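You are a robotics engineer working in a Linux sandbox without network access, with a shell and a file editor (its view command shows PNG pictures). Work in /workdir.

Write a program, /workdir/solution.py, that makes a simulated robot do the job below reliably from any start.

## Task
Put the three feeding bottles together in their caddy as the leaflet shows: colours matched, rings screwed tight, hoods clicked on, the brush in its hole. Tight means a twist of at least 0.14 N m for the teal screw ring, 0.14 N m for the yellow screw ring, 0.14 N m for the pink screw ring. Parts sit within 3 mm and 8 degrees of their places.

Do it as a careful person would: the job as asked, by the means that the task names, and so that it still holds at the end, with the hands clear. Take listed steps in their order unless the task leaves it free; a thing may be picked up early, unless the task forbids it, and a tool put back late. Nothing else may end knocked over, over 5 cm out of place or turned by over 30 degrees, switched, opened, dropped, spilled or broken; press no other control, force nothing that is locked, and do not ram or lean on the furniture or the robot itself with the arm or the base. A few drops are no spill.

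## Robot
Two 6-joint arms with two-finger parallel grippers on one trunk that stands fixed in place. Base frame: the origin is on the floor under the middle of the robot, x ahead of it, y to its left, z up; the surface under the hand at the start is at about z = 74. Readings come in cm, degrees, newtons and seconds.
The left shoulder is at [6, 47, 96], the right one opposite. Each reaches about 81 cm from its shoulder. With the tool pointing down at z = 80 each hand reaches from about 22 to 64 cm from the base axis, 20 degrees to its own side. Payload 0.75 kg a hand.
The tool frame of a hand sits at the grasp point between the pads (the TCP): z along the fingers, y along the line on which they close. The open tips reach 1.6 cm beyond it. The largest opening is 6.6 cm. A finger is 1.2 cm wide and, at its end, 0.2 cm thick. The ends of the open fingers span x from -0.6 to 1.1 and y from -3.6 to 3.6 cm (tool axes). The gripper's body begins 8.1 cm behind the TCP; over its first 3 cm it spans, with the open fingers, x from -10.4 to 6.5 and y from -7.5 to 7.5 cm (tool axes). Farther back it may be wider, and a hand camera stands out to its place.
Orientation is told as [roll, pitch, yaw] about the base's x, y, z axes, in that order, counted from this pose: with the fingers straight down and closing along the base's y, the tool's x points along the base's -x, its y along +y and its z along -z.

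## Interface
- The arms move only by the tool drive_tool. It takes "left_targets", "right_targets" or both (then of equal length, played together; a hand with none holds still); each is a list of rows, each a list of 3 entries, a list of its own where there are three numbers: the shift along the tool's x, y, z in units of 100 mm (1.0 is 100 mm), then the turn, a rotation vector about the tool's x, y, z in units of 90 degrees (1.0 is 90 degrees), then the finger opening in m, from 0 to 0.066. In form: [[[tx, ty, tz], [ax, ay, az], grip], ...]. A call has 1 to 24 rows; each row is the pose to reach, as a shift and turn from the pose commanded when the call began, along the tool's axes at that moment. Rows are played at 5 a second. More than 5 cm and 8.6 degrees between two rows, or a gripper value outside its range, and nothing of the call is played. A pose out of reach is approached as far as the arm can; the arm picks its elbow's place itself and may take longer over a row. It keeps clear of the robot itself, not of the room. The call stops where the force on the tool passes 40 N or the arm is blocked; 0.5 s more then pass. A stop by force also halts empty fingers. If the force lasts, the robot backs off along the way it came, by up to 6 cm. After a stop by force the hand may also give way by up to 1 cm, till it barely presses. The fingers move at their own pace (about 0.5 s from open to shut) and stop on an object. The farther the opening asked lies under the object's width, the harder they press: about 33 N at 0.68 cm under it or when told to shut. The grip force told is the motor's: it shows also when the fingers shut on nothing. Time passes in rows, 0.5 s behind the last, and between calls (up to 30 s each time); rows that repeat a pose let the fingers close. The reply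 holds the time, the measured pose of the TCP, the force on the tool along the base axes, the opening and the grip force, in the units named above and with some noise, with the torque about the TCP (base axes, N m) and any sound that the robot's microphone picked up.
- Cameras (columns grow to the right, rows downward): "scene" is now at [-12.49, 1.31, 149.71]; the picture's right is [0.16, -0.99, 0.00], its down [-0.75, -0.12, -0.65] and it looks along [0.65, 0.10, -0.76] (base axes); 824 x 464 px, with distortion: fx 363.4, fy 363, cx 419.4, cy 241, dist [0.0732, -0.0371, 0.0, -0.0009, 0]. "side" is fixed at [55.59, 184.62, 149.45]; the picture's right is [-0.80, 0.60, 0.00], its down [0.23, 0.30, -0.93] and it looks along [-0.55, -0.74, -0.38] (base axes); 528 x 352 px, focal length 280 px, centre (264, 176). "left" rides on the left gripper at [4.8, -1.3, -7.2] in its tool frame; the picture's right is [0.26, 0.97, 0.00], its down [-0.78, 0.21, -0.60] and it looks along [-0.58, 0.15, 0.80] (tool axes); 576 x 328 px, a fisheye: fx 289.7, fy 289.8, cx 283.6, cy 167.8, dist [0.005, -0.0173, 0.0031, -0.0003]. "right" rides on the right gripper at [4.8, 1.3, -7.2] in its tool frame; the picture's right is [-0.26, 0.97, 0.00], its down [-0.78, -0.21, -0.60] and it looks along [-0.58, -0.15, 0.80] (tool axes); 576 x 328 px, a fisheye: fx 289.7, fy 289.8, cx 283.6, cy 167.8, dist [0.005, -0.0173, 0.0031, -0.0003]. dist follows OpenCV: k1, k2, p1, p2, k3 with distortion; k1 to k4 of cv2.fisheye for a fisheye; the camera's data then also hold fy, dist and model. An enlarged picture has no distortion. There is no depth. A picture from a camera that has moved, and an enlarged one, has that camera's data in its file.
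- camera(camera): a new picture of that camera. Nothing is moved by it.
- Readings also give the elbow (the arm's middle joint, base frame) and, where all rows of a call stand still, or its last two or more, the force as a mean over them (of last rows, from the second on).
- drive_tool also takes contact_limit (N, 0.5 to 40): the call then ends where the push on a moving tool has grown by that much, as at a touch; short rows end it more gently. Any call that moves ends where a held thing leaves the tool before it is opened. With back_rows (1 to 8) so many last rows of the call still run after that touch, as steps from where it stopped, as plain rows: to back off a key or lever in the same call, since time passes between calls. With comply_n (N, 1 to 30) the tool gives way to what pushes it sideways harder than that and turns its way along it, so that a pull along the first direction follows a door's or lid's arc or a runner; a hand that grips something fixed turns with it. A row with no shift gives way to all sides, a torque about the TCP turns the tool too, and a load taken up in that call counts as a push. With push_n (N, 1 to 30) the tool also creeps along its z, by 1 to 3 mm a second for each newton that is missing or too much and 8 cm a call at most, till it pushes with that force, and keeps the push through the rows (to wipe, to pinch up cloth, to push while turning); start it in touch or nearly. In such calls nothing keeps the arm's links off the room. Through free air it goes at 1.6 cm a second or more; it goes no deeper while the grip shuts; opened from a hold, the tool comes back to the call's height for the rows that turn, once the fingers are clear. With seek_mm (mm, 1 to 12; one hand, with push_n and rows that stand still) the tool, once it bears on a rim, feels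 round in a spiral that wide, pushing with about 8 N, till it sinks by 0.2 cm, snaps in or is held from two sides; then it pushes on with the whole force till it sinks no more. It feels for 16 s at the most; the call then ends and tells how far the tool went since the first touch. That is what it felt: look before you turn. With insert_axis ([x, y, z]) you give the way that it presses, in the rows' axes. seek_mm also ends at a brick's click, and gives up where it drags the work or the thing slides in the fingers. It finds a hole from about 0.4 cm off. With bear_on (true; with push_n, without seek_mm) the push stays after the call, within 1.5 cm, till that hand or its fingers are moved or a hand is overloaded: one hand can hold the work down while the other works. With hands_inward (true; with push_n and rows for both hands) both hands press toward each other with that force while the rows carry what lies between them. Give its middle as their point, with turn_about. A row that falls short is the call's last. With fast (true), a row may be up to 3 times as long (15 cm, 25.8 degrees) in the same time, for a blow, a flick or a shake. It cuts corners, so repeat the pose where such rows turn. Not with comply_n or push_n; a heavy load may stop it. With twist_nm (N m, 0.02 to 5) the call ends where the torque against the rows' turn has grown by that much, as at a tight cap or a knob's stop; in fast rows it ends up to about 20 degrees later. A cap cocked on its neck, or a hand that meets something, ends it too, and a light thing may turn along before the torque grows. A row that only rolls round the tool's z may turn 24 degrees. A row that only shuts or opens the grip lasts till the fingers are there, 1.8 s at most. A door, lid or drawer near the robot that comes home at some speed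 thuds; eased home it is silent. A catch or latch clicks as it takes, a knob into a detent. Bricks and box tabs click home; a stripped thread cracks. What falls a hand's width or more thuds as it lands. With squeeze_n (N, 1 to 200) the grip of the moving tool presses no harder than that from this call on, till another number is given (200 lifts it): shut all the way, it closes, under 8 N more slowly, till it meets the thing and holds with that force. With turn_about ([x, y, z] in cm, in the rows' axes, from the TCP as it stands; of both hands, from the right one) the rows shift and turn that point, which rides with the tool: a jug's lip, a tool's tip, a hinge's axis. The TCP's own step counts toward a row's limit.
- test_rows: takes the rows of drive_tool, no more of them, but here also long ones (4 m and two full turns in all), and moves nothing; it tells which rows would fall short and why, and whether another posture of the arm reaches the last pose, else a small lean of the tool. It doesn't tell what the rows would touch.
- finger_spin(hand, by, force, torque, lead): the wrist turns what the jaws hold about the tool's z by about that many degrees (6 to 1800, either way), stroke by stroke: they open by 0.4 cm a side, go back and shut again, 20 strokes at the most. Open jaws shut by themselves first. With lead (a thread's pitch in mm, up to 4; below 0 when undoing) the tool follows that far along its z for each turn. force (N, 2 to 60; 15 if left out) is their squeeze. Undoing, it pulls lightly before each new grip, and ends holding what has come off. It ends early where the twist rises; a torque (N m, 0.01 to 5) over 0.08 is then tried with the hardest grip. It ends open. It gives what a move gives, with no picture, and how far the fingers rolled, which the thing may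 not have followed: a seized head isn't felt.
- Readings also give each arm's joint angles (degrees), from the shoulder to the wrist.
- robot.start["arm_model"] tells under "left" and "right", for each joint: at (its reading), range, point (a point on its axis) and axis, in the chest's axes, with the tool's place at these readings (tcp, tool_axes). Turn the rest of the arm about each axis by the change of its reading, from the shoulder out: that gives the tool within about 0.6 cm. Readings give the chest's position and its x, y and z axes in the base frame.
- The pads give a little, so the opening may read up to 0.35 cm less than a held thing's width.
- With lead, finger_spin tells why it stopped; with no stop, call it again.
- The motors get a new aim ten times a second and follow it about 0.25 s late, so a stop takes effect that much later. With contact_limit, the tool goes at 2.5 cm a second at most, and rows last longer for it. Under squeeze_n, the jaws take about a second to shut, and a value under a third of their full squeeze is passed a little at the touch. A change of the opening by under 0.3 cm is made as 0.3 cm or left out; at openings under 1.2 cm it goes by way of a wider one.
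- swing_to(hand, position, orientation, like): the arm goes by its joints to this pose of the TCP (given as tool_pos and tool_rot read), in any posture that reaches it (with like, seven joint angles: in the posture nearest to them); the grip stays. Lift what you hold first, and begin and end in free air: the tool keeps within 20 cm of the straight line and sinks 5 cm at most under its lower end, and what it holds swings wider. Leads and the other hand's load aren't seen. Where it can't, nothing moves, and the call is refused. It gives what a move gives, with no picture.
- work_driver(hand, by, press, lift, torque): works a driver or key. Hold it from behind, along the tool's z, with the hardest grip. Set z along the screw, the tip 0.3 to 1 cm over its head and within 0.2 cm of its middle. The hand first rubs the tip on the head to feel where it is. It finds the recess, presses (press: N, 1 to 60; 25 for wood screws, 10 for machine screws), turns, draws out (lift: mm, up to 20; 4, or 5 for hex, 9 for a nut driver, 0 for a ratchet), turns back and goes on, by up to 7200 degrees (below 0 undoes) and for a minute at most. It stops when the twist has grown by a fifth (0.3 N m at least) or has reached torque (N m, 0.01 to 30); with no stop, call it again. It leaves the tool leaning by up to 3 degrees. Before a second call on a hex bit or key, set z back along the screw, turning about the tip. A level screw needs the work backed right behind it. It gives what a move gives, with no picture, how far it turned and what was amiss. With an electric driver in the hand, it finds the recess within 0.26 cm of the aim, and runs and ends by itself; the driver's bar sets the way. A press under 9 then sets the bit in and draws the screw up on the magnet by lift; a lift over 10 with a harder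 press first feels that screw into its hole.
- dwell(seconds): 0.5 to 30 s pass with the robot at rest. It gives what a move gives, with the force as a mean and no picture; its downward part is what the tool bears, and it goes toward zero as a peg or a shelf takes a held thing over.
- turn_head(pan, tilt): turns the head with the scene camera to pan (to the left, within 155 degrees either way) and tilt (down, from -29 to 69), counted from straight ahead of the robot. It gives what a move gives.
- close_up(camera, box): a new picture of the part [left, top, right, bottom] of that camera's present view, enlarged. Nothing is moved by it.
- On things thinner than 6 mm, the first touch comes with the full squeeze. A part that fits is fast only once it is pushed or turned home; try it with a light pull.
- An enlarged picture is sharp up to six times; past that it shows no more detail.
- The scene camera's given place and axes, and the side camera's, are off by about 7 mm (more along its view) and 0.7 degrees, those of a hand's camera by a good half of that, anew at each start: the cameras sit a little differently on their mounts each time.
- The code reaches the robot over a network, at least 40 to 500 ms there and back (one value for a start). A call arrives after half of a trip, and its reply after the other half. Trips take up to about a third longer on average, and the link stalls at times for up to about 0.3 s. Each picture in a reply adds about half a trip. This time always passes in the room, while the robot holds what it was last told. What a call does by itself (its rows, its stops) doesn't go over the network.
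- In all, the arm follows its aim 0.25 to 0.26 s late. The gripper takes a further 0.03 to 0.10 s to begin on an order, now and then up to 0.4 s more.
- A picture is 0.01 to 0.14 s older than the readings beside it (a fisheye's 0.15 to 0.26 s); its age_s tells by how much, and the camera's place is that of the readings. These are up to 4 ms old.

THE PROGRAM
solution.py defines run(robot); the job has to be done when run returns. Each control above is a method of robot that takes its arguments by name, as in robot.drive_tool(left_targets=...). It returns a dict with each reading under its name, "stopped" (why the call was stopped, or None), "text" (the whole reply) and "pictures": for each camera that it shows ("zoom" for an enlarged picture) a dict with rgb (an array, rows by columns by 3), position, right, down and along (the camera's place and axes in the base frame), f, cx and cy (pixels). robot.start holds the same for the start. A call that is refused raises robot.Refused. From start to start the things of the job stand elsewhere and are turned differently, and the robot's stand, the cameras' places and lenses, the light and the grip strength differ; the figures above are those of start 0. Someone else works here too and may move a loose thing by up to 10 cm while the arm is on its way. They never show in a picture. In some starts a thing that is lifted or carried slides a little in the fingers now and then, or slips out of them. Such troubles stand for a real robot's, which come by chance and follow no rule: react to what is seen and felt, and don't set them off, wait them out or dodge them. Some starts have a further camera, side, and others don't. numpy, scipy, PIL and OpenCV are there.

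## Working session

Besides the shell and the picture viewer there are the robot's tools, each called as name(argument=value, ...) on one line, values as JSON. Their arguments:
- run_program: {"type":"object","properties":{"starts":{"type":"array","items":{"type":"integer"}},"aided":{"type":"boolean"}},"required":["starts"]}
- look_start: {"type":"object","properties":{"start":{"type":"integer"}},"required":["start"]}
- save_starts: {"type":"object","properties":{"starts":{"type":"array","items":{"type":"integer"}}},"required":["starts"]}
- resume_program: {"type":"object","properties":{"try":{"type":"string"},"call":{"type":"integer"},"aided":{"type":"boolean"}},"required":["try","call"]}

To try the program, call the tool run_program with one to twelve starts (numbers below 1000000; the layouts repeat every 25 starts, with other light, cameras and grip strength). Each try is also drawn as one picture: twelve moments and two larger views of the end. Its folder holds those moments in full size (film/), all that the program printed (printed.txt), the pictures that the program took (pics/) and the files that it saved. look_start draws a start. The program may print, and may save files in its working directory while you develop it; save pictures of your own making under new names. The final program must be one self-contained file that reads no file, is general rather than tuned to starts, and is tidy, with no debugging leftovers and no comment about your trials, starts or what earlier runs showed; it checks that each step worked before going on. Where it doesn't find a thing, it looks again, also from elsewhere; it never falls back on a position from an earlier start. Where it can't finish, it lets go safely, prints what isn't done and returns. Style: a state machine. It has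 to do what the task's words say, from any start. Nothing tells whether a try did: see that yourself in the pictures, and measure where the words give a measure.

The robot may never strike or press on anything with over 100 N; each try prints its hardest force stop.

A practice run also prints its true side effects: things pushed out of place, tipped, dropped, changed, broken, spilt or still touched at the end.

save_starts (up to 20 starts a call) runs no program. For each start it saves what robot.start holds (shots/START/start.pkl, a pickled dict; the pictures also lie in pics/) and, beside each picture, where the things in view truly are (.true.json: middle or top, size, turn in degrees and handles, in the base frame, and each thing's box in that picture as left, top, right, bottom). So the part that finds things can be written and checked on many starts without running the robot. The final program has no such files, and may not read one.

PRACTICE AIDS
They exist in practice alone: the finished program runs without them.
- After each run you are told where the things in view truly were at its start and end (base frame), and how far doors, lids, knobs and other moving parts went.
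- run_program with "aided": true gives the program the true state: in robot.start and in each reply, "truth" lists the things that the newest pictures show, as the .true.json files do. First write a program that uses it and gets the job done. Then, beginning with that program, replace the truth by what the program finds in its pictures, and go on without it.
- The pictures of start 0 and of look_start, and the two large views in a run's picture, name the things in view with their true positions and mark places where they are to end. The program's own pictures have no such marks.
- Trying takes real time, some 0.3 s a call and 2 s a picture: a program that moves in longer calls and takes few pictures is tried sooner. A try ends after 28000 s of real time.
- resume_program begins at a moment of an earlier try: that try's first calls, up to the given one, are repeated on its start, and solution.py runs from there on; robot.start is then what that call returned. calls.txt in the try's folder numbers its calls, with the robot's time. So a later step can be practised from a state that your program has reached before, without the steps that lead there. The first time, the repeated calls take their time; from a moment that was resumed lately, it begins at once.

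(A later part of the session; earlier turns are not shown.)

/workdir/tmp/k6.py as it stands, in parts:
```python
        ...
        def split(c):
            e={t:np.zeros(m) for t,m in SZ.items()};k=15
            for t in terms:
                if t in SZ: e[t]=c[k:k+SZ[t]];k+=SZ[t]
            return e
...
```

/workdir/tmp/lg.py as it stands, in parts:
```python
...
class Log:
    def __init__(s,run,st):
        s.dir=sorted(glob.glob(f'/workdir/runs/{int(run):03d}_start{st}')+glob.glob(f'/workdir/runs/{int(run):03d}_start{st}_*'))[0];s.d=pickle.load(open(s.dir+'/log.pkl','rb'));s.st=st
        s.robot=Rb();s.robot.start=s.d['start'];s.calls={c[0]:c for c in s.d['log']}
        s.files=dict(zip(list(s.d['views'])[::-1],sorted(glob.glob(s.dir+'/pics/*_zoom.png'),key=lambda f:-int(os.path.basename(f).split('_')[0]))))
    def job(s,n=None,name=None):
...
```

run_program(starts=[100,101,102,103,107,111,112,113,114,118,119,120])

```text
start 100: the program ran to its end; ended at 1935 s after 1103 calls; force stops 0; side effects: none; picture: runs/028_start100/film.png
truly, at the start (base frame, cm): teal feeding bottle middle [40.5, 35.3, 80.4], turned 12.0 degrees; vent tube middle [32.0, 26.1, 76.3], turned -54.0 degrees; bottle teat middle [27.5, 2.9, 77.0], turned 100.0 degrees; yellow feeding bottle middle [57.8, 29.1, 80.4], turned -167.0 degrees; vent tube middle [56.0, 38.3, 77.7], turned -57.0 degrees; bottle teat middle [33.8, 34.8, 77.0], turned -97.0 degrees; pink feeding bottle middle [46.3, 20.1, 80.4], turned 60.0 degrees; vent tube middle [59.6, 9.0, 75.7], turned 51.0 degrees; bottle teat middle [39.0, -1.7, 77.0], turned 107.0 degrees; teat brush middle [33.5, -13.0, 80.9], turned -90.0 degrees; teal screw ring middle [49.7, -21.0, 76.3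], turned 115.0 degrees; teal teat hood middle [42.5, -31.8, 77.1], turned -55.0 degrees; yellow screw ring middle [28.1, -20.2, 76.3], turned 105.0 degrees; yellow teat hood middle [49.4, -41.9, 76.1], turned 116.0 degrees; pink screw ring middle [39.6, -23.1, 76.3], turned -112.0 degrees; pink teat hood middle [56.7, -32.9, 77.1], turned 59.0 degrees
truly, at the end (base frame, cm): teal feeding bottle middle [48.6, 10.3, 81.1], turned 8.0 degrees; vent tube middle [48.7, 1.7, 84.0], turned -68.0 degrees; bottle teat middle [48.6, 1.7, 88.8], turned 118.0 degrees; yellow feeding bottle middle [48.6, 1.6, 81.1], turned 22.0 degrees; vent tube middle [48.6, 10.3, 84.0], turned 129.0 degrees; bottle teat middle [48.6, 10.3, 88.8], turned -110.0 degrees; pink feeding bottle middle [48.7, -6.7, 81.1], turned 11.0 degrees; vent tube middle [48.8, -6.7, 84.0], turned -102.0 degrees; bottle teat middle [48.7, -6.7, 88.8], turned -15.0 degrees; teat brush middle [48.5, -13.4, 81.6], turned 150.0 degrees; teal screw ring middle [48.6, 10.3, 86.7], turned 105.0 degrees; teal teat hood middle [48.6, 10.3, 89.4], turned -91.0 degrees; yellow screw ring middle [48.6, 1.6, 86.7], turned -114.0 degrees; yellow teat hood middle [48.6, 1.6, 89.4], turned 13.0 degrees; pink screw ring middle [48.7, -6.7, 86.7], turned 24.0 degrees; pink teat hood middle [48.7, -6.7, 89.4], turned 84.0 degrees
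Setback: the teal ring is not where it was
Setback: the teal hood is not where it was
The three bottles and the brush are in the caddy.

start 101: the program ran to its end; ended at 2195 s after 1160 calls; force stops 0; side effects: none; picture: runs/028_start101/film.png
truly, at the start (base frame, cm): teal feeding bottle middle [49.6, 29.4, 80.4], turned -151.0 degrees; vent tube middle [43.7, 36.8, 76.3], turned 117.0 degrees; bottle teat middle [38.4, 1.1, 77.0], turned -165.0 degrees; yellow feeding bottle middle [61.2, 39.9, 80.4], turned -54.0 degrees; vent tube middle [35.8, 35.6, 75.8], turned 118.0 degrees; bottle teat middle [50.0, -3.5, 77.0], turned 94.0 degrees; pink feeding bottle middle [45.4, 45.4, 79.4], turned -90.0 degrees; vent tube middle [67.9, 24.7, 76.3], turned -24.0 degrees; bottle teat middle [45.6, 6.1, 77.0], turned -73.0 degrees; teat brush middle [43.5, -8.0, 80.9], turned -90.0 degrees; teal screw ring middle [61.9, -15.9, 76.3], turned 113.0 degrees; teal teat hood middle [45.6, -33.4, 76.7], turned 94.0 degrees; yellow screw ring middle [37.9, -8.6, 76.3], turned 165.0 degrees; yellow teat hood middle [43.2, -17.5, 77.1], turned 68.0 degrees; pink screw ring middle [35.5, 9.4, 76.1], turned -36.0 degrees; pink teat hood middle [62.1, -30.6, 77.1], turned 88.0 degrees
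truly, at the end (base frame, cm): teal feeding bottle middle [58.5, 15.2, 81.1], turned -64.0 degrees; vent tube middle [58.6, 15.2, 84.0], turned -87.0 degrees; bottle teat middle [58.5, -1.7, 88.8], turned -147.0 degrees; yellow feeding bottle middle [58.5, 6.8, 81.1], turned -137.0 degrees; vent tube middle [58.5, -1.6, 84.0], turned -15.0 degrees; bottle teat middle [58.5, 6.8, 88.8], turned 68.0 degrees; pink feeding bottle middle [58.6, -1.6, 81.1], turned -12.0 degrees; vent tube middle [58.5, 6.8, 84.0], turned -24.0 degrees; bottle teat middle [58.6, 15.3, 88.8], turned 155.0 degrees; teat brush middle [58.5, -8.2, 81.6], turned -1.0 degrees; teal screw ring middle [58.5, 15.2, 86.7], turned -40.0 degrees; teal teat hood middle [58.5, 15.2, 89.4], turned -115.0 degrees; yellow screw ring middle [58.5, 6.8, 86.7], turned 153.0 degrees; yellow teat hood middle [58.5, 6.8, 89.4], turned 122.0 degrees; pink screw ring middle [58.6, -1.6, 86.7], turned 171.0 degrees; pink teat hood middle [58.6, -1.6, 89.4], turned -163.0 degrees
Setback: the right arm was stopped: stopped in row 2 (right hand): the held thing left the tool; the commanded pose is now the measured one
The three bottles and the brush are in the caddy.

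start 102: the program ran to its end; ended at 2226 s after 1178 calls; force stops 0; side effects: none; picture: runs/028_start102/film.png
truly, at the start (base frame, cm): teal feeding bottle middle [35.8, 30.7, 79.4], turned 28.0 degrees; vent tube middle [45.0, -7.9, 76.3], turned -10.0 degrees; bottle teat middle [37.3, 6.0, 77.0], turned 168.0 degrees; yellow feeding bottle middle [72.8, 24.9, 76.6], turned 88.0 degrees; vent tube middle [43.8, 28.9, 77.7], turned -53.0 degrees; bottle teat middle [29.9, -13.2, 76.5], turned -106.0 degrees; pink feeding bottle middle [35.0, 21.8, 80.4], turned -7.0 degrees; vent tube middle [61.4, -10.2, 76.3], turned -176.0 degrees; bottle teat middle [36.6, -5.9, 77.0], turned 62.0 degrees; teat brush middle [38.5, -23.0, 80.9], turned -90.0 degrees; teal screw ring middle [57.1, -34.2, 76.3], turned -166.0 degrees; teal teat hood middle [43.7, -26.2, 77.1], turned 91.0 degrees; yellow screw ring middle [30.9, -24.4, 76.2], turned 87.0 degrees; yellow teat hood middle [36.8, -39.4, 77.1], turned -64.0 degrees; pink screw ring middle [50.4, -42.8, 76.3], turned -66.0 degrees; pink teat hood middle [59.4, -45.0, 77.1], turned 8.0 degrees
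truly, at the end (base frame, cm): teal feeding bottle middle [53.5, 0.4, 81.1], turned 31.0 degrees; vent tube middle [53.6, -8.0, 84.0], turned -33.0 degrees; bottle teat middle [53.5, 0.4, 88.8], turned -35.0 degrees; yellow feeding bottle middle [53.6, -8.1, 81.1], turned 34.0 degrees; vent tube middle [53.5, 0.4, 84.0], turned 7.0 degrees; bottle teat middle [53.5, -16.7, 88.8], turned 15.0 degrees; pink feeding bottle middle [53.5, -16.7, 81.1], turned -41.0 degrees; vent tube middle [53.5, -16.8, 84.0], turned -19.0 degrees; bottle teat middle [53.6, -8.1, 88.8], turned -27.0 degrees; teat brush middle [53.5, -23.2, 81.6], turned 154.0 degrees; teal screw ring middle [53.5, 0.4, 86.7], turned 12.0 degrees; teal teat hood middle [53.5, 0.4, 89.4], turned 57.0 degrees; yellow screw ring middle [53.6, -8.1, 86.7], turned -118.0 degrees; yellow teat hood middle [53.6, -8.1, 89.4], turned 107.0 degrees; pink screw ring middle [53.5, -16.7, 86.7], turned 13.0 degrees; pink teat hood middle [53.5, -16.7, 89.4], turned 34.0 degrees
Setback: the right arm was stopped: stopped in row 1 (right hand): the held thing left the tool; the commanded pose is now the measured one
Setback: the tan teat is not where it was
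The three bottles and the brush are in the caddy.

start 103: the program ran to its end; ended at 2041 s after 1222 calls; force stops 0; side effects: none; picture: runs/028_start103/film.png
truly, at the start (base frame, cm): teal feeding bottle middle [49.5, 44.0, 79.4], turned 25.0 degrees; vent tube middle [49.8, -0.4, 76.3], turned -174.0 degrees; bottle teat middle [48.9, 9.8, 77.0], turned 135.0 degrees; yellow feeding bottle middle [66.6, 49.2, 76.6], turned -179.0 degrees; vent tube middle [40.3, 43.3, 77.7], turned 120.0 degrees; bottle teat middle [34.9, 14.2, 76.5], turned 66.0 degrees; pink feeding bottle middle [37.6, 34.8, 80.4], turned -76.0 degrees; vent tube middle [59.7, 41.2, 77.7], turned -15.0 degrees; bottle teat middle [56.8, -17.4, 77.0], turned 11.0 degrees; teat brush middle [43.5, -8.0, 80.9], turned -90.0 degrees; teal screw ring middle [68.6, -10.2, 76.3], turned 82.0 degrees; teal teat hood middle [37.7, -33.0, 76.7], turned 162.0 degrees; yellow screw ring middle [45.5, -24.5, 76.3], turned -88.0 degrees; yellow teat hood middle [37.9, -23.0, 77.1], turned -43.0 degrees; pink screw ring middle [53.2, -35.7, 75.3], turned 25.0 degrees; pink teat hood middle [72.7, -30.8, 76.1], turned 168.0 degrees
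truly, at the end (base frame, cm): teal feeding bottle middle [59.0, 15.1, 81.1], turned -10.0 degrees; vent tube middle [59.4, -1.7, 84.0], turned -101.0 degrees; bottle teat middle [59.3, 6.6, 88.8], turned 5.0 degrees; yellow feeding bottle middle [59.2, 6.7, 81.1], turned -58.0 degrees; vent tube middle [59.3, 6.6, 84.0], turned 127.0 degrees; bottle teat middle [59.1, 15.1, 88.8], turned 28.0 degrees; pink feeding bottle middle [59.4, -1.7, 81.1], turned -123.0 degrees; vent tube middle [59.1, 15.1, 84.0], turned 147.0 degrees; bottle teat middle [59.4, -1.7, 88.8], turned 77.0 degrees; teat brush middle [59.4, -8.4, 81.6], turned -2.0 degrees; teal screw ring middle [59.0, 15.1, 86.7], turned -52.0 degrees; teal teat hood middle [59.0, 15.1, 89.4], turned -22.0 degrees; yellow screw ring middle [59.2, 6.7, 86.7], turned 66.0 degrees; yellow teat hood middle [59.2, 6.7, 89.4], turned 71.0 degrees; pink screw ring middle [59.4, -1.7, 86.7], turned 74.0 degrees; pink teat hood middle [59.4, -1.7, 89.4], turned -170.0 degrees
Setback: the pink ring does not sit straight
Setback: there is no room for the right hand at the yellow hood
The three bottles and the brush are in the caddy.

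start 107: the program ran to its end; ended at 2139 s after 1099 calls; force stops 0; side effects: none; picture: runs/028_start107/film.png
truly, at the start (base frame, cm): teal feeding bottle middle [53.3, 39.9, 79.4], turned 130.0 degrees; vent tube middle [37.8, 28.0, 76.3], turned 149.0 degrees; bottle teat middle [37.8, -5.1, 77.0], turned 152.0 degrees; yellow feeding bottle middle [67.4, 29.6, 79.4], turned -109.0 degrees; vent tube middle [32.1, 14.5, 76.3], turned 170.0 degrees; bottle teat middle [30.1, 3.4, 76.6], turned 48.0 degrees; pink feeding bottle middle [37.4, 45.1, 76.6], turned 175.0 degrees; vent tube middle [55.1, 20.7, 76.3], turned -148.0 degrees; bottle teat middle [47.2, -30.9, 77.0], turned 156.0 degrees; teat brush middle [38.5, -13.0, 80.9], turned -90.0 degrees; teal screw ring middle [60.2, -21.5, 76.3], turned -73.0 degrees; teal teat hood middle [38.9, -41.2, 76.1], turned -178.0 degrees; yellow screw ring middle [33.6, -29.5, 76.3], turned -154.0 degrees; yellow teat hood middle [47.2, -41.9, 76.1], turned 105.0 degrees; pink screw ring middle [32.6, -15.5, 76.3], turned 75.0 degrees; pink teat hood middle [61.7, -34.1, 77.1], turned -10.0 degrees
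truly, at the end (base frame, cm): teal feeding bottle middle [53.3, 10.5, 81.1], turned -170.0 degrees; vent tube middle [53.3, 2.0, 84.0], turned -65.0 degrees; bottle teat middle [53.3, 10.5, 88.8], turned 136.0 degrees; yellow feeding bottle middle [53.4, 2.0, 81.1], turned 101.0 degrees; vent tube middle [53.3, 10.5, 84.0], turned 77.0 degrees; bottle teat middle [53.3, 2.0, 88.8], turned 79.0 degrees; pink feeding bottle middle [53.5, -6.6, 81.1], turned 108.0 degrees; vent tube middle [53.5, -6.6, 84.0], turned -61.0 degrees; bottle teat middle [53.5, -6.6, 88.8], turned -123.0 degrees; teat brush middle [53.5, -13.2, 81.6], turned 127.0 degrees; teal screw ring middle [53.3, 10.5, 86.7], turned -69.0 degrees; teal teat hood middle [53.3, 10.5, 89.4], turned 163.0 degrees; yellow screw ring middle [53.4, 2.0, 86.7], turned -30.0 degrees; yellow teat hood middle [53.4, 2.0, 89.4], turned -63.0 degrees; pink screw ring middle [53.5, -6.6, 86.7], turned 23.0 degrees; pink teat hood middle [53.5, -6.6, 89.4], turned 15.0 degrees
Setback: the left arm was stopped: stopped in row 4 (left hand): the held thing left the tool; the commanded pose is now the measured one
The three bottles and the brush are in the caddy.

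start 111: the program ran to its end; ended at 2218 s after 1213 calls; force stops 0; side effects: none; picture: runs/028_start111/film.png
truly, at the start (base frame, cm): teal feeding bottle middle [53.7, 44.8, 76.7], turned -175.0 degrees; vent tube middle [35.8, 28.6, 77.7], turned 83.0 degrees; bottle teat middle [43.1, 31.7, 77.0], turned -141.0 degrees; yellow feeding bottle middle [67.3, 28.2, 80.4], turned 88.0 degrees; vent tube middle [46.5, 12.9, 76.3], turned -169.0 degrees; bottle teat middle [54.2, -19.2, 77.0], turned -6.0 degrees; pink feeding bottle middle [44.9, 40.6, 79.4], turned -49.0 degrees; vent tube middle [68.1, 14.6, 76.3], turned -25.0 degrees; bottle teat middle [47.2, -1.3, 77.0], turned 5.0 degrees; teat brush middle [43.5, -13.0, 80.9], turned -90.0 degrees; teal screw ring middle [72.2, -34.8, 75.3], turned -167.0 degrees; teal teat hood middle [45.8, -30.5, 77.1], turned 115.0 degrees; yellow screw ring middle [50.2, -39.2, 75.3], turned 18.0 degrees; yellow teat hood middle [36.0, -37.1, 76.6], turned 158.0 degrees; pink screw ring middle [37.4, -14.4, 76.3], turned -150.0 degrees; pink teat hood middle [68.8, -19.0, 77.1], turned 87.0 degrees
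truly, at the end (base frame, cm): teal feeding bottle middle [58.5, 10.3, 81.1], turned 95.0 degrees; vent tube middle [58.5, 10.3, 84.0], turned -5.0 degrees; bottle teat middle [58.5, 10.4, 88.8], turned 79.0 degrees; yellow feeding bottle middle [58.5, 2.0, 81.1], turned 54.0 degrees; vent tube middle [58.6, -6.5, 84.0], turned -132.0 degrees; pink feeding bottle middle [58.5, -6.5, 81.1], turned -90.0 degrees; vent tube middle [58.6, 2.1, 84.0], turned -62.0 degrees; teat brush middle [58.5, -13.2, 81.6], turned 150.0 degrees; teal screw ring middle [58.5, 10.3, 86.7], turned -30.0 degrees; teal teat hood middle [58.5, 10.3, 89.4], turned 28.0 degrees; yellow screw ring middle [58.5, 2.0, 86.7], turned -136.0 degrees; yellow teat hood middle [58.5, 2.0, 89.4], turned -43.0 degrees; pink screw ring middle [58.5, -6.5, 86.7], turned 96.0 degrees; pink teat hood middle [58.5, -6.5, 89.4], turned 91.0 degrees
Setback: the left arm was stopped: stopped in row 2 (left hand): the held thing left the tool; the commanded pose is now the measured one
Setback: the teal hood is not where it was
The three bottles and the brush are in the caddy.

start 112: the program ran to its end; ended at 2311 s after 1169 calls; force stops 0; side effects: none; picture: runs/028_start112/film.png
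truly, at the start (base frame, cm): teal feeding bottle middle [50.4, 28.9, 80.4], turned 25.0 degrees; vent tube middle [35.2, 35.9, 77.7], turned 74.0 degrees; bottle teat middle [42.4, 13.8, 77.0], turned -94.0 degrees; yellow feeding bottle middle [61.9, 26.1, 80.4], turned 72.0 degrees; vent tube middle [34.1, 19.6, 76.3], turned 52.0 degrees; bottle teat middle [30.0, 2.5, 76.6], turned -67.0 degrees; pink feeding bottle middle [37.9, 3.7, 80.4], turned 92.0 degrees; vent tube middle [64.5, 4.3, 75.8], turned -98.0 degrees; bottle teat middle [37.5, 29.8, 77.0], turned 86.0 degrees; teat brush middle [38.5, -13.0, 80.9], turned -90.0 degrees; teal screw ring middle [62.7, -24.2, 76.3], turned -117.0 degrees; teal teat hood middle [41.9, -41.6, 76.1], turned 98.0 degrees; yellow screw ring middle [37.9, -18.5, 76.3], turned 167.0 degrees; yellow teat hood middle [39.7, -33.8, 77.1], turned 159.0 degrees; pink screw ring middle [56.7, -39.6, 75.3], turned 59.0 degrees; pink teat hood middle [67.6, -32.2, 76.1], turned 80.0 degrees
truly, at the end (base frame, cm): teal feeding bottle middle [53.3, 10.4, 81.1], turned 166.0 degrees; vent tube middle [53.3, 2.0, 84.0], turned -13.0 degrees; bottle teat middle [53.4, 10.5, 88.8], turned -53.0 degrees; yellow feeding bottle middle [53.2, 1.9, 81.1], turned 100.0 degrees; vent tube middle [53.4, 10.5, 84.0], turned 53.0 degrees; bottle teat middle [53.3, 2.0, 88.8], turned 164.0 degrees; pink feeding bottle middle [53.4, -6.6, 81.1], turned 11.0 degrees; vent tube middle [53.4, -6.5, 84.0], turned -36.0 degrees; bottle teat middle [53.4, -6.5, 88.8], turned 140.0 degrees; teat brush middle [53.2, -13.3, 81.6], turned 125.0 degrees; teal screw ring middle [53.3, 10.4, 86.7], turned 100.0 degrees; teal teat hood middle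 [53.3, 10.4, 89.4], turned 61.0 degrees; yellow screw ring middle [53.2, 1.9, 86.7], turned -119.0 degrees; yellow teat hood middle [53.2, 1.9, 89.4], turned 36.0 degrees; pink screw ring middle [53.4, -6.6, 86.7], turned 153.0 degrees; pink teat hood middle [53.4, -6.6, 89.4], turned 103.0 degrees
Setback: the tan teat does not go into its place
The three bottles and the brush are in the caddy.

start 113: the program ran to its end; ended at 2021 s after 1143 calls; force stops 0; side effects: none; picture: runs/028_start113/film.png
truly, at the start (base frame, cm): teal feeding bottle middle [48.3, 30.4, 79.4], turned 96.0 degrees; vent tube middle [35.7, 26.9, 77.7], turned -104.0 degrees; bottle teat middle [48.2, 10.0, 77.0], turned 1.0 degrees; yellow feeding bottle middle [64.0, 25.1, 80.4], turned 160.0 degrees; vent tube middle [36.3, 3.7, 75.7], turned -149.0 degrees; bottle teat middle [46.9, -7.7, 77.0], turned -146.0 degrees; pink feeding bottle middle [45.6, 18.6, 80.4], turned 104.0 degrees; vent tube middle [63.4, 14.6, 76.3], turned 77.0 degrees; bottle teat middle [36.6, -8.8, 77.0], turned 43.0 degrees; teat brush middle [43.5, -23.0, 80.9], turned -90.0 degrees; teal screw ring middle [68.9, -42.7, 76.3], turned 34.0 degrees; teal teat hood middle [35.4, -17.2, 76.8], turned -113.0 degrees; yellow screw ring middle [42.9, -36.1, 76.3], turned 56.0 degrees; yellow teat hood middle [39.3, -49.0, 76.6], turned -100.0 degrees; pink screw ring middle [52.3, -39.3, 76.3], turned -113.0 degrees; pink teat hood middle [67.5, -23.5, 77.1], turned -140.0 degrees
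truly, at the end (base frame, cm): teal feeding bottle middle [58.6, 0.4, 81.1], turned -127.0 degrees; vent tube middle [58.6, 0.4, 84.0], turned 97.0 degrees; bottle teat middle [58.6, 0.5, 88.8], turned -34.0 degrees; yellow feeding bottle middle [58.5, -8.1, 81.1], turned 55.0 degrees; vent tube middle [58.5, -8.1, 84.0], turned -48.0 degrees; bottle teat middle [58.5, -16.7, 88.8], turned 96.0 degrees; pink feeding bottle middle [58.5, -16.6, 81.1], turned -147.0 degrees; vent tube middle [58.6, -16.7, 84.0], turned 10.0 degrees; bottle teat middle [58.5, -8.0, 88.8], turned 105.0 degrees; teat brush middle [58.5, -23.3, 81.6], turned 49.0 degrees; teal screw ring middle [58.6, 0.4, 86.7], turned 82.0 degrees; teal teat hood middle [58.6, 0.4, 89.4], turned 76.0 degrees; yellow screw ring middle [58.5, -8.1, 86.7], turned -131.0 degrees; yellow teat hood middle [58.5, -8.1, 89.4], turned -137.0 degrees; pink screw ring middle [58.5, -16.6, 86.7], turned 35.0 degrees; pink teat hood middle [58.5, -16.6, 89.4], turned -133.0 degrees
Setback: there is no room for the right hand at the yellow hood
The three bottles and the brush are in the caddy.

start 114: the program ran to its end; ended at 2206 s after 1216 calls; force stops 0; side effects: none; picture: runs/028_start114/film.png
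truly, at the start (base frame, cm): teal feeding bottle middle [48.3, 48.6, 79.4], turned -76.0 degrees; vent tube middle [43.8, 24.1, 76.3], turned 165.0 degrees; bottle teat middle [30.3, 30.4, 76.6], turned 151.0 degrees; yellow feeding bottle middle [71.9, 39.7, 76.7], turned -91.0 degrees; vent tube middle [30.2, 23.2, 77.7], turned 28.0 degrees; bottle teat middle [49.7, 38.4, 77.0], turned 95.0 degrees; pink feeding bottle middle [33.8, 39.3, 80.4], turned -25.0 degrees; vent tube middle [60.8, 30.0, 76.3], turned 142.0 degrees; bottle teat middle [29.8, -0.8, 76.5], turned 106.0 degrees; teat brush middle [38.5, -3.0, 80.9], turned -90.0 degrees; teal screw ring middle [59.5, -18.9, 76.3], turned -158.0 degrees; teal teat hood middle [56.0, -30.1, 76.1], turned 169.0 degrees; yellow screw ring middle [32.0, -19.3, 76.3], turned 180.0 degrees; yellow teat hood middle [43.2, -14.1, 77.1], turned 86.0 degrees; pink screw ring middle [45.6, -31.9, 75.3], turned 16.0 degrees; pink teat hood middle [68.1, -17.4, 76.1], turned -151.0 degrees
truly, at the end (base frame, cm): teal feeding bottle middle [53.6, 20.3, 81.1], turned -81.0 degrees; vent tube middle [53.6, 20.2, 84.0], turned -57.0 degrees; bottle teat middle [53.6, 11.9, 88.8], turned -67.0 degrees; yellow feeding bottle middle [53.6, 11.8, 81.1], turned -123.0 degrees; vent tube middle [53.5, 11.8, 84.0], turned 167.0 degrees; bottle teat middle [53.6, 20.3, 88.8], turned 63.0 degrees; pink feeding bottle middle [53.6, 3.5, 81.1], turned 27.0 degrees; vent tube middle [53.6, 3.4, 84.0], turned 49.0 degrees; bottle teat middle [53.6, 3.5, 88.8], turned 110.0 degrees; teat brush middle [53.4, -3.2, 81.6], turned -94.0 degrees; teal screw ring middle [53.6, 20.3, 86.7], turned 79.0 degrees; teal teat hood middle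 [53.6, 20.3, 89.4], turned 11.0 degrees; yellow screw ring middle [53.6, 11.8, 86.7], turned -111.0 degrees; yellow teat hood middle [53.6, 11.8, 89.4], turned 107.0 degrees; pink screw ring middle [53.6, 3.5, 86.7], turned 49.0 degrees; pink teat hood middle [53.6, 3.5, 89.4], turned -124.0 degrees
The three bottles and the brush are in the caddy.

start 118: the program ran to its end; ended at 2301 s after 1167 calls; force stops 0; side effects: none; picture: runs/028_start118/film.png
truly, at the start (base frame, cm): teal feeding bottle middle [44.8, 30.8, 79.4], turned -165.0 degrees; vent tube middle [44.0, -2.0, 76.3], turned 167.0 degrees; bottle teat middle [34.5, 0.1, 77.0], turned 126.0 degrees; yellow feeding bottle middle [61.2, 24.1, 80.4], turned 95.0 degrees; vent tube middle [43.8, 12.3, 76.3], turned 180.0 degrees; bottle teat middle [29.7, 7.1, 76.5], turned 44.0 degrees; pink feeding bottle middle [33.6, -9.8, 80.4], turned 91.0 degrees; vent tube middle [62.2, 5.3, 76.1], turned 77.0 degrees; bottle teat middle [30.1, -24.7, 76.6], turned -115.0 degrees; teat brush middle [38.5, -23.0, 80.9], turned -90.0 degrees; teal screw ring middle [62.4, -33.0, 76.3], turned -179.0 degrees; teal teat hood middle [48.3, -51.0, 76.1], turned -71.0 degrees; yellow screw ring middle [34.5, -36.1, 76.3], turned -135.0 degrees; yellow teat hood middle [48.0, -42.0, 77.1], turned -90.0 degrees; pink screw ring middle [40.6, -47.4, 76.1], turned -4.0 degrees; pink teat hood middle [63.6, -47.4, 76.7], turned 24.0 degrees
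truly, at the end (base frame, cm): teal feeding bottle middle [53.6, 0.4, 81.1], turned -58.0 degrees; vent tube middle [53.6, 0.4, 84.0], turned -36.0 degrees; bottle teat middle [53.6, 0.4, 88.8], turned -52.0 degrees; yellow feeding bottle middle [53.6, -8.1, 81.1], turned 123.0 degrees; vent tube middle [53.7, -8.1, 84.0], turned -102.0 degrees; bottle teat middle [53.6, -8.1, 88.8], turned 144.0 degrees; pink feeding bottle middle [53.6, -16.6, 81.1], turned -156.0 degrees; vent tube middle [53.6, -16.6, 84.0], turned 24.0 degrees; bottle teat middle [53.6, -16.6, 88.8], turned 24.0 degrees; teat brush middle [53.6, -23.3, 81.6], turned 110.0 degrees; teal screw ring middle [53.6, 0.4, 86.7], turned 75.0 degrees; teal teat hood middle [53.6, 0.4, 89.4], turned 175.0 degrees; yellow screw ring middle [53.6, -8.1, 86.7], turned -57.0 degrees; yellow teat hood middle [53.6, -8.1, 89.4], turned 144.0 degrees; pink screw ring middle [53.6, -16.6, 86.7], turned 25.0 degrees; pink teat hood middle [53.6, -16.6, 89.4], turned 112.0 degrees
Setback: the right arm was stopped: stopped in row 1 (right hand): the held thing left the tool; the commanded pose is now the measured one
The three bottles and the brush are in the caddy.

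start 119: the program ran to its end; ended at 2122 s after 1166 calls; force stops 0; side effects: none; picture: runs/028_start119/film.png
truly, at the start (base frame, cm): teal feeding bottle middle [38.7, 49.1, 79.4], turned 71.0 degrees; vent tube middle [35.8, 34.1, 76.3], turned 160.0 degrees; bottle teat middle [38.6, 18.3, 77.0], turned -21.0 degrees; yellow feeding bottle middle [58.5, 41.0, 80.4], turned -90.0 degrees; vent tube middle [49.4, 48.5, 77.7], turned -56.0 degrees; bottle teat middle [30.3, 42.3, 76.6], turned -104.0 degrees; pink feeding bottle middle [49.9, 40.3, 80.4], turned -173.0 degrees; vent tube middle [65.3, 40.0, 77.7], turned -167.0 degrees; bottle teat middle [39.7, 2.4, 77.0], turned 29.0 degrees; teat brush middle [38.5, -3.0, 80.9], turned -90.0 degrees; teal screw ring middle [68.4, -17.2, 75.3], turned -63.0 degrees; teal teat hood middle [38.2, -24.3, 77.1], turned -176.0 degrees; yellow screw ring middle [48.7, -20.9, 76.3], turned 166.0 degrees; yellow teat hood middle [64.2, -29.4, 76.1], turned -17.0 degrees; pink screw ring middle [43.8, -5.0, 76.3], turned 102.0 degrees; pink teat hood middle [63.0, -6.2, 77.1], turned -77.0 degrees
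truly, at the end (base frame, cm): teal feeding bottle middle [53.6, 20.4, 81.1], turned 170.0 degrees; vent tube middle [53.7, 11.8, 84.0], turned -60.0 degrees; bottle teat middle [53.6, 20.4, 88.8], turned 127.0 degrees; yellow feeding bottle middle [53.6, 11.8, 81.1], turned -36.0 degrees; vent tube middle [53.6, 20.4, 84.0], turned 96.0 degrees; bottle teat middle [53.7, 11.7, 88.8], turned -24.0 degrees; pink feeding bottle middle [53.6, 3.5, 81.1], turned -80.0 degrees; vent tube middle [53.6, 3.5, 84.0], turned 81.0 degrees; bottle teat middle [53.6, 3.5, 88.8], turned -33.0 degrees; teat brush middle [53.5, -3.3, 81.6], turned -174.0 degrees; teal screw ring middle [53.6, 20.4, 86.7], turned 124.0 degrees; teal teat hood middle [53.6, 20.4, 89.4], turned -133.0 degrees; yellow screw ring middle [53.6, 11.8, 86.7], turned 122.0 degrees; yellow teat hood middle [53.6, 11.8, 89.4], turned -14.0 degrees; pink screw ring middle [53.6, 3.5, 86.7], turned -3.0 degrees; pink teat hood middle [53.6, 3.5, 89.4], turned -95.0 degrees
Setback: there is no room for the left hand at the tan teat
Setback: the orange brush is not where it was
The three bottles and the brush are in the caddy.

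start 120: the program ran to its end; ended at 2078 s after 1180 calls; force stops 0; side effects: none; picture: runs/028_start120/film.png
truly, at the start (base frame, cm): teal feeding bottle middle [61.3, 40.5, 79.4], turned -150.0 degrees; vent tube middle [34.1, 38.7, 77.7], turned 168.0 degrees; bottle teat middle [50.0, 36.9, 76.6], turned -99.0 degrees; yellow feeding bottle middle [72.9, 29.1, 76.6], turned 86.0 degrees; vent tube middle [32.5, 29.9, 75.7], turned -119.0 degrees; bottle teat middle [29.8, -1.6, 76.5], turned -75.0 degrees; pink feeding bottle middle [33.0, 17.2, 80.4], turned 166.0 degrees; vent tube middle [62.7, -2.1, 76.3], turned -170.0 degrees; bottle teat middle [44.7, -20.5, 77.0], turned -92.0 degrees; teat brush middle [38.5, -13.0, 80.9], turned -90.0 degrees; teal screw ring middle [53.2, -23.1, 76.3], turned -54.0 degrees; teal teat hood middle [31.8, -38.4, 76.6], turned -125.0 degrees; yellow screw ring middle [37.5, -20.6, 76.3], turned 96.0 degrees; yellow teat hood middle [37.6, -8.1, 77.1], turned -91.0 degrees; pink screw ring middle [36.8, 5.7, 76.3], turned -121.0 degrees; pink teat hood middle [58.0, -38.2, 76.7], turned -40.0 degrees
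truly, at the end (base frame, cm): teal feeding bottle middle [53.6, 10.2, 81.1], turned 101.0 degrees; vent tube middle [53.6, 10.2, 84.0], turned -95.0 degrees; bottle teat middle [53.6, 10.2, 88.8], turned 46.0 degrees; yellow feeding bottle middle [53.5, 1.7, 81.1], turned -53.0 degrees; vent tube middle [53.5, 1.7, 84.0], turned -107.0 degrees; bottle teat middle [53.6, 1.7, 88.8], turned -140.0 degrees; pink feeding bottle middle [53.5, -6.6, 81.1], turned -36.0 degrees; vent tube middle [53.5, -6.5, 84.0], turned 9.0 degrees; bottle teat middle [53.5, -6.5, 88.8], turned -72.0 degrees; teat brush middle [53.4, -13.3, 81.6], turned 25.0 degrees; teal screw ring middle [53.6, 10.2, 86.7], turned -5.0 degrees; teal teat hood middle [53.6, 10.2, 89.4], turned 85.0 degrees; yellow screw ring middle [53.5, 1.7, 86.7], turned 132.0 degrees; yellow teat hood middle [53.5, 1.7, 89.4], turned -94.0 degrees; pink screw ring middle [53.5, -6.6, 86.7], turned 42.0 degrees; pink teat hood middle [53.5, -6.6, 89.4], turned 105.0 degrees
Setback: the tan teat is not in the hand
The three bottles and the brush are in the caddy.
```

View /workdir/runs/028_start111/film.png

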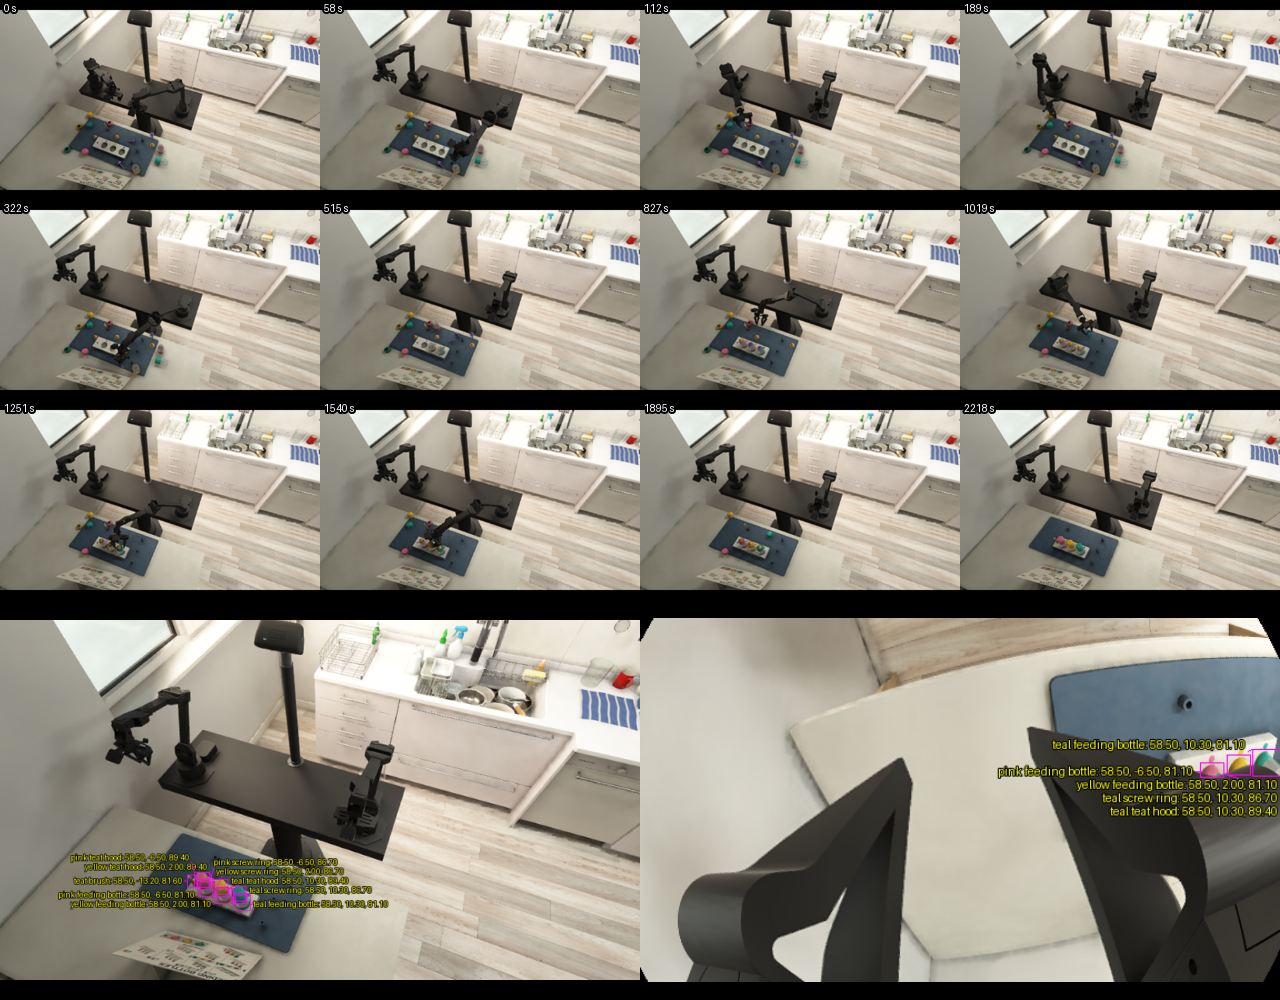

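```bash
cd /workdir; ls runs/028_start111 runs/028_start111/film; ls runs/028_start111/pics | tail -8; cp solution.py tmp/final_028.py
```

```text
runs/028_start111:
calls.txt
film
film.png
pics
printed.txt
solution.py

runs/028_start111/film:
00_0s.png
01_58s.png
02_112s.png
03_189s.png
04_322s.png
05_515s.png
06_827s.png
07_1019s.png
08_1251s.png
09_1540s.png
10_1895s.png
11_2218s.png
938_zoom.json
938_zoom.png
941_zoom.json
941_zoom.png
949_zoom.json
949_zoom.png
953_zoom.json
953_zoom.png
```

```bash
cd /workdir/tmp; cat > cs.py <<'E'
import sys,glob,os,cv2,numpy as np
d=glob.glob(f'/workdir/runs/{int(sys.argv[1]):03d}_start{sys.argv[2]}')[0];a,b,cols,size=map(int,sys.argv[3:7])
F=sorted(glob.glob(d+'/pics/*_zoom.png'),key=lambda f:int(os.path.basename(f).split('_')[0]));ims=[]
for f in F:
    n=int(os.path.basename(f).split('_')[0])
    if a<=n<=b:
        im=cv2.imread(f)[::-1,::-1];s=size/max(im.shape[:2]);im=cv2.resize(im,None,fx=s,fy=s,interpolation=cv2.INTER_AREA);o=np.zeros((size,size,3),np.uint8);o[:im.shape[0],:im.shape[1]]=im[:size,:size]
        cv2.putText(o,str(n),(3,16),0,.55,(0,0,255),2);ims.append(o)
while len(ims)%cols: ims.append(ims[0]*0)
cv2.imwrite('a.png',np.vstack([np.hstack(ims[i:i+cols]) for i in range(0,len(ims),cols)]));print(len(ims))
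E
python3 cs.py 28 111 880 1090 6 230
```

```text
18
```

View /workdir/tmp/a.png

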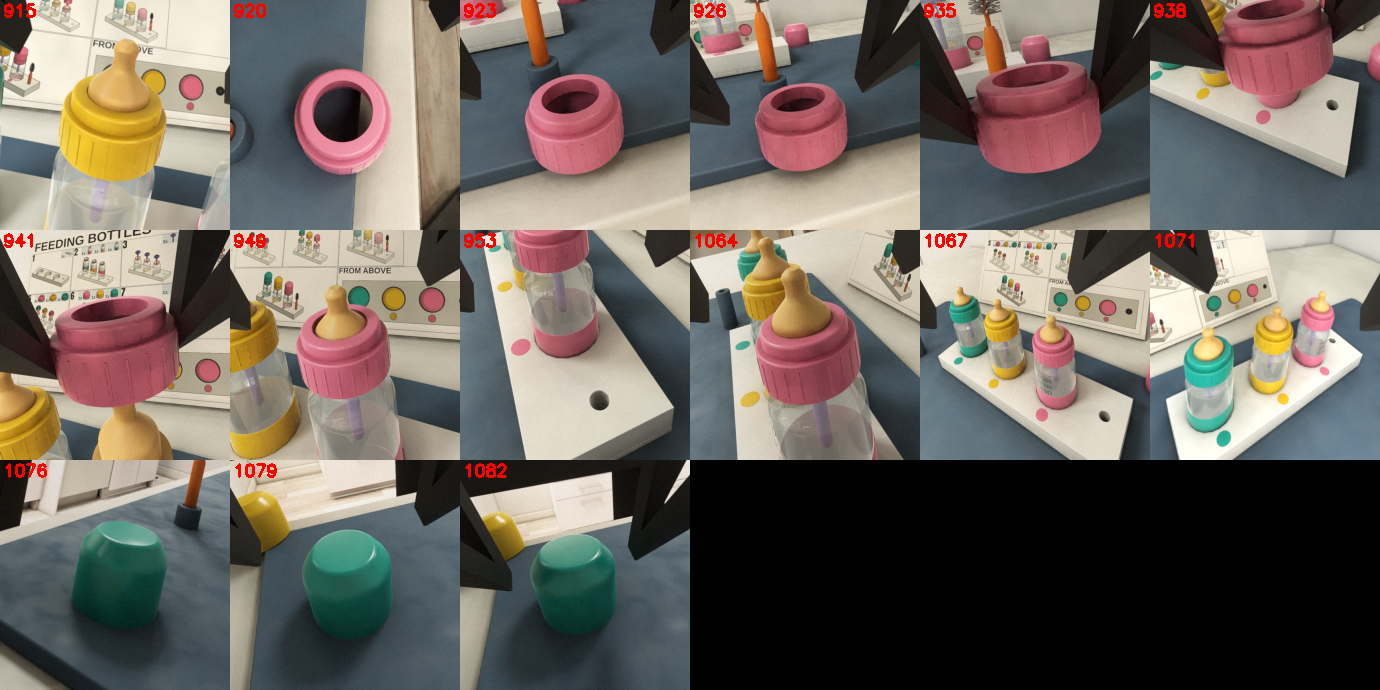

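```bash
cd /workdir/tmp; python3 cs.py 28 103 800 1090 6 230; cp a.png b.png; python3 cs.py 28 119 1090 1170 6 230; sed -n '880,1040p' ../runs/028_start103/calls.txt | awk '{printf "%s:%s ", $1, substr($4,1,2)}'
```

```text
30
18
880:dr 881:dr 882:dr 883:dr 884:dr 885:dr 886:dr 887:dr 888:dr 889:dr 890:dr 891:dr 892:dr 893:dr 894:dr 895:dr 896:dr 897:dr 898:dr 899:dr 900:dr 901:dr 902:dr 903:dr 904:dr 905:dr 906:dr 907:dr 908:dr 909:dr 910:dr 911:dr 912:dr 913:dr 914:dr 915:dr 916:sw 917:dr 918:dr 919:dr 920:dr 921:dr 922:dr 923:dr 924:dr 925:dr 926:dr 927:dr 928:dr 929:dr 930:dr 931:dr 932:dr 933:dr 934:dr 935:dr 936:dr 937:dr 938:dr 939:sw 940:dr 941:dr 942:dr 943:dr 944:dw 945:cl 946:dw 947:dr 948:dr 949:dr 950:dw 951:cl 952:dr 953:dr 954:dw 955:cl 956:dr 957:dr 958:dw 959:cl 960:dr 961:dr 962:dw 963:cl 964:dr 965:dr 966:dw 967:cl 968:dr 969:dr 970:dr 971:dr 972:dr 973:dr 974:dr 975:dr 976:dr 977:dr 978:dr 979:dr 980:dr 981:sw 982:dr 983:dr 984:dr 985:dr 986:dr 987:dr 988:dr 989:sw 990:dr 991:dr 992:dr 993:dr 994:dw 995:cl 996:dr 997:dw 998:cl 999:dr 1000:dr 1001:dw 1002:cl 1003:dr 1004:dr 1005:dw 1006:cl 1007:dr 1008:dw 1009:cl 1010:dr 1011:dw 1012:cl 1013:dr 1014:dr 1015:dr 1016:dr 1017:dr 1018:dw 1019:cl 1020:dr 1021:dr 1022:dw 1023:cl 1024:dr 1025:dr 1026:dr 1027:dw 1028:cl 1029:dr 1030:dr 1031:dr 1032:dr 1033:dw 1034:cl 1035:dr 1036:dw 1037:cl 1038:dr 1039:dw 1040:cl 
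```

View /workdir/tmp/b.png

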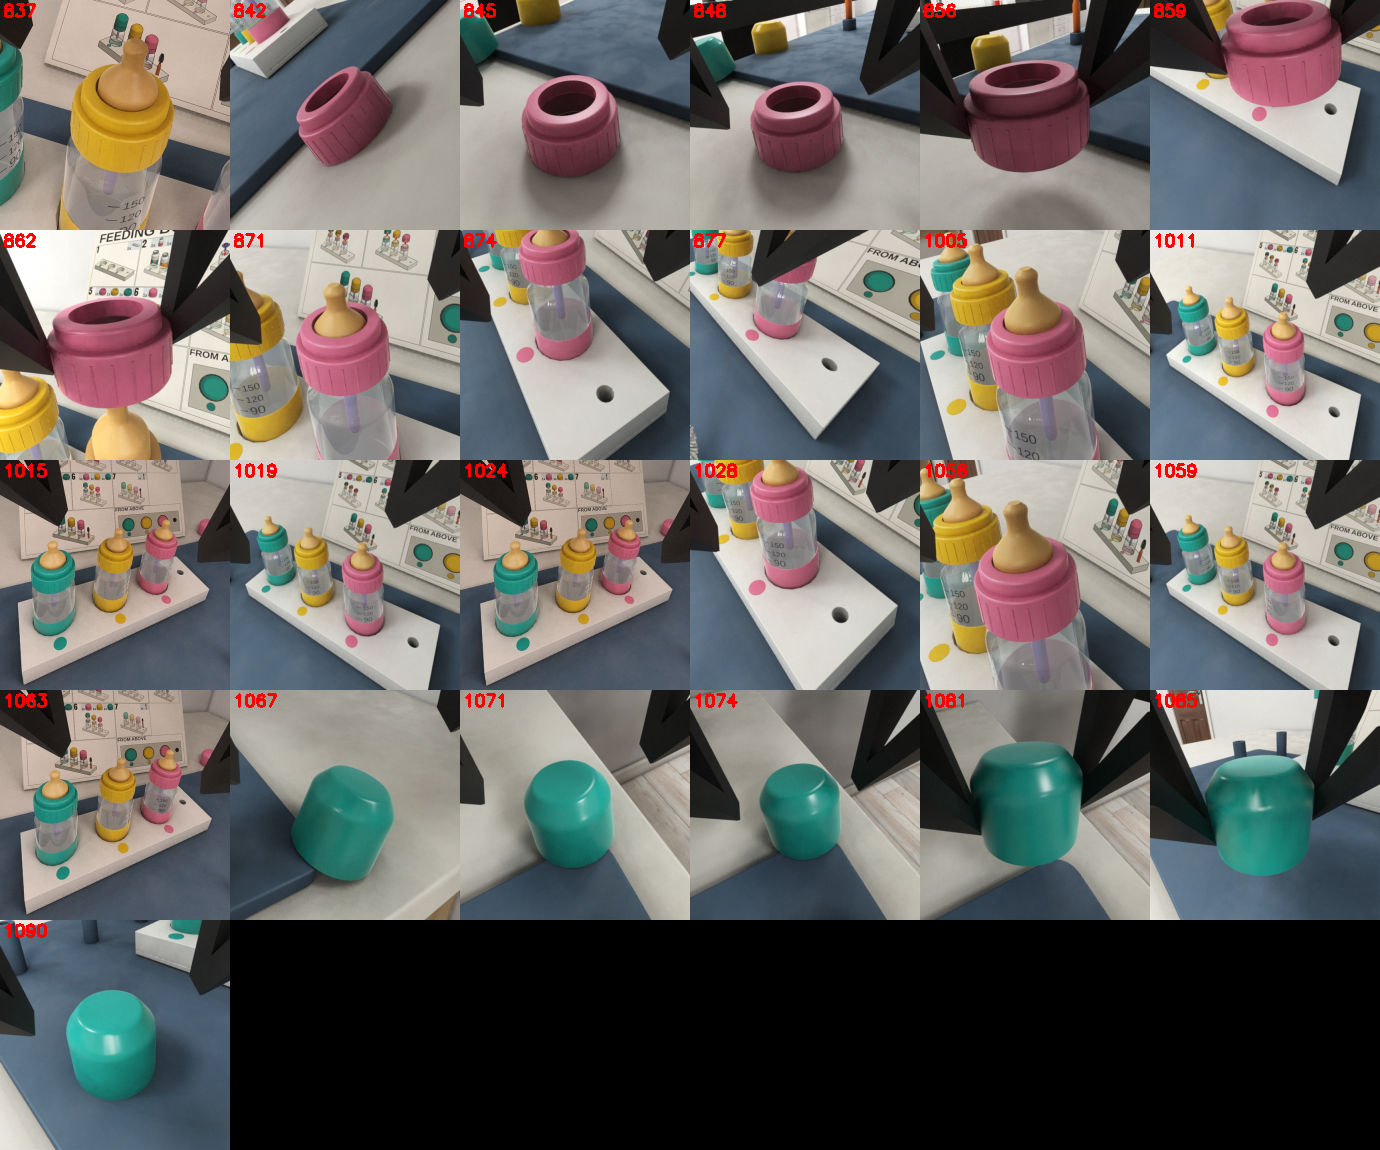

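View /workdir/tmp/a.png

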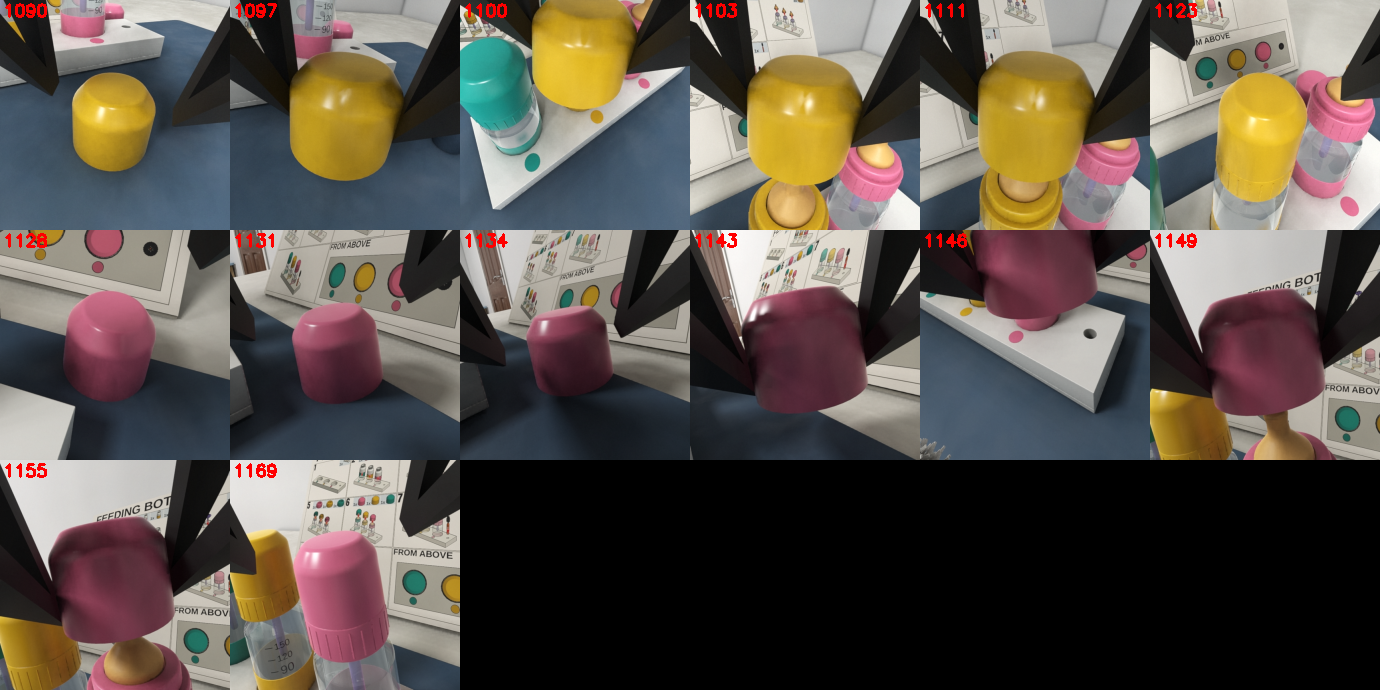

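```bash
cd /workdir/tmp; python3 cs.py 28 119 1170 1300 5 270; cp a.png b.png; ls ../runs/028_start112/pics | grep png | sort -n | tr -d '_zom.png' | tr '\n' ' '; python3 cs.py 28 112 420 620 8 170
```

```text
15
000left 000riht 000scee 000side 006 010 014 018 022 026 030 034 038 046 049 053 058 062 069 072 077 081 086 090 093 097 102 108 112 115 119 123 128 132 135 139 142 145 149 152 157 160 163 167 170 173 177 180 185 188 191 200 203 209 212 215 219 227 232 235 245 249 253 256 265 268 271 281 288 291 294 301 304 308 315 318 322 326 329 332 341 346 349 356 359 362 366 375 379 386 389 392 395 403 408 411 417 420 424 430 434 437 446 451 454 461 468 473 481 486 491 498 503 509 516 524 527 530 534 543 546 549 556 559 562 566 574 578 581 589 592 596 599 609 613 616 625 628 633 636 639 642 650 655 658 668 674 760 766 769 772 779 783 786 795 801 942 948 951 954 963 967 970 978 981 1059 1062 1066 1071 1074 1077 1084 1089 1092 1103 1107 1110 1113 1120 1124 1127 1143 1147 1150 1153 1160 1163 1166 1171 1185 1188 1192 1197 1201 1204 1212 1216 1219 1222 1231 1234 1238 40
```

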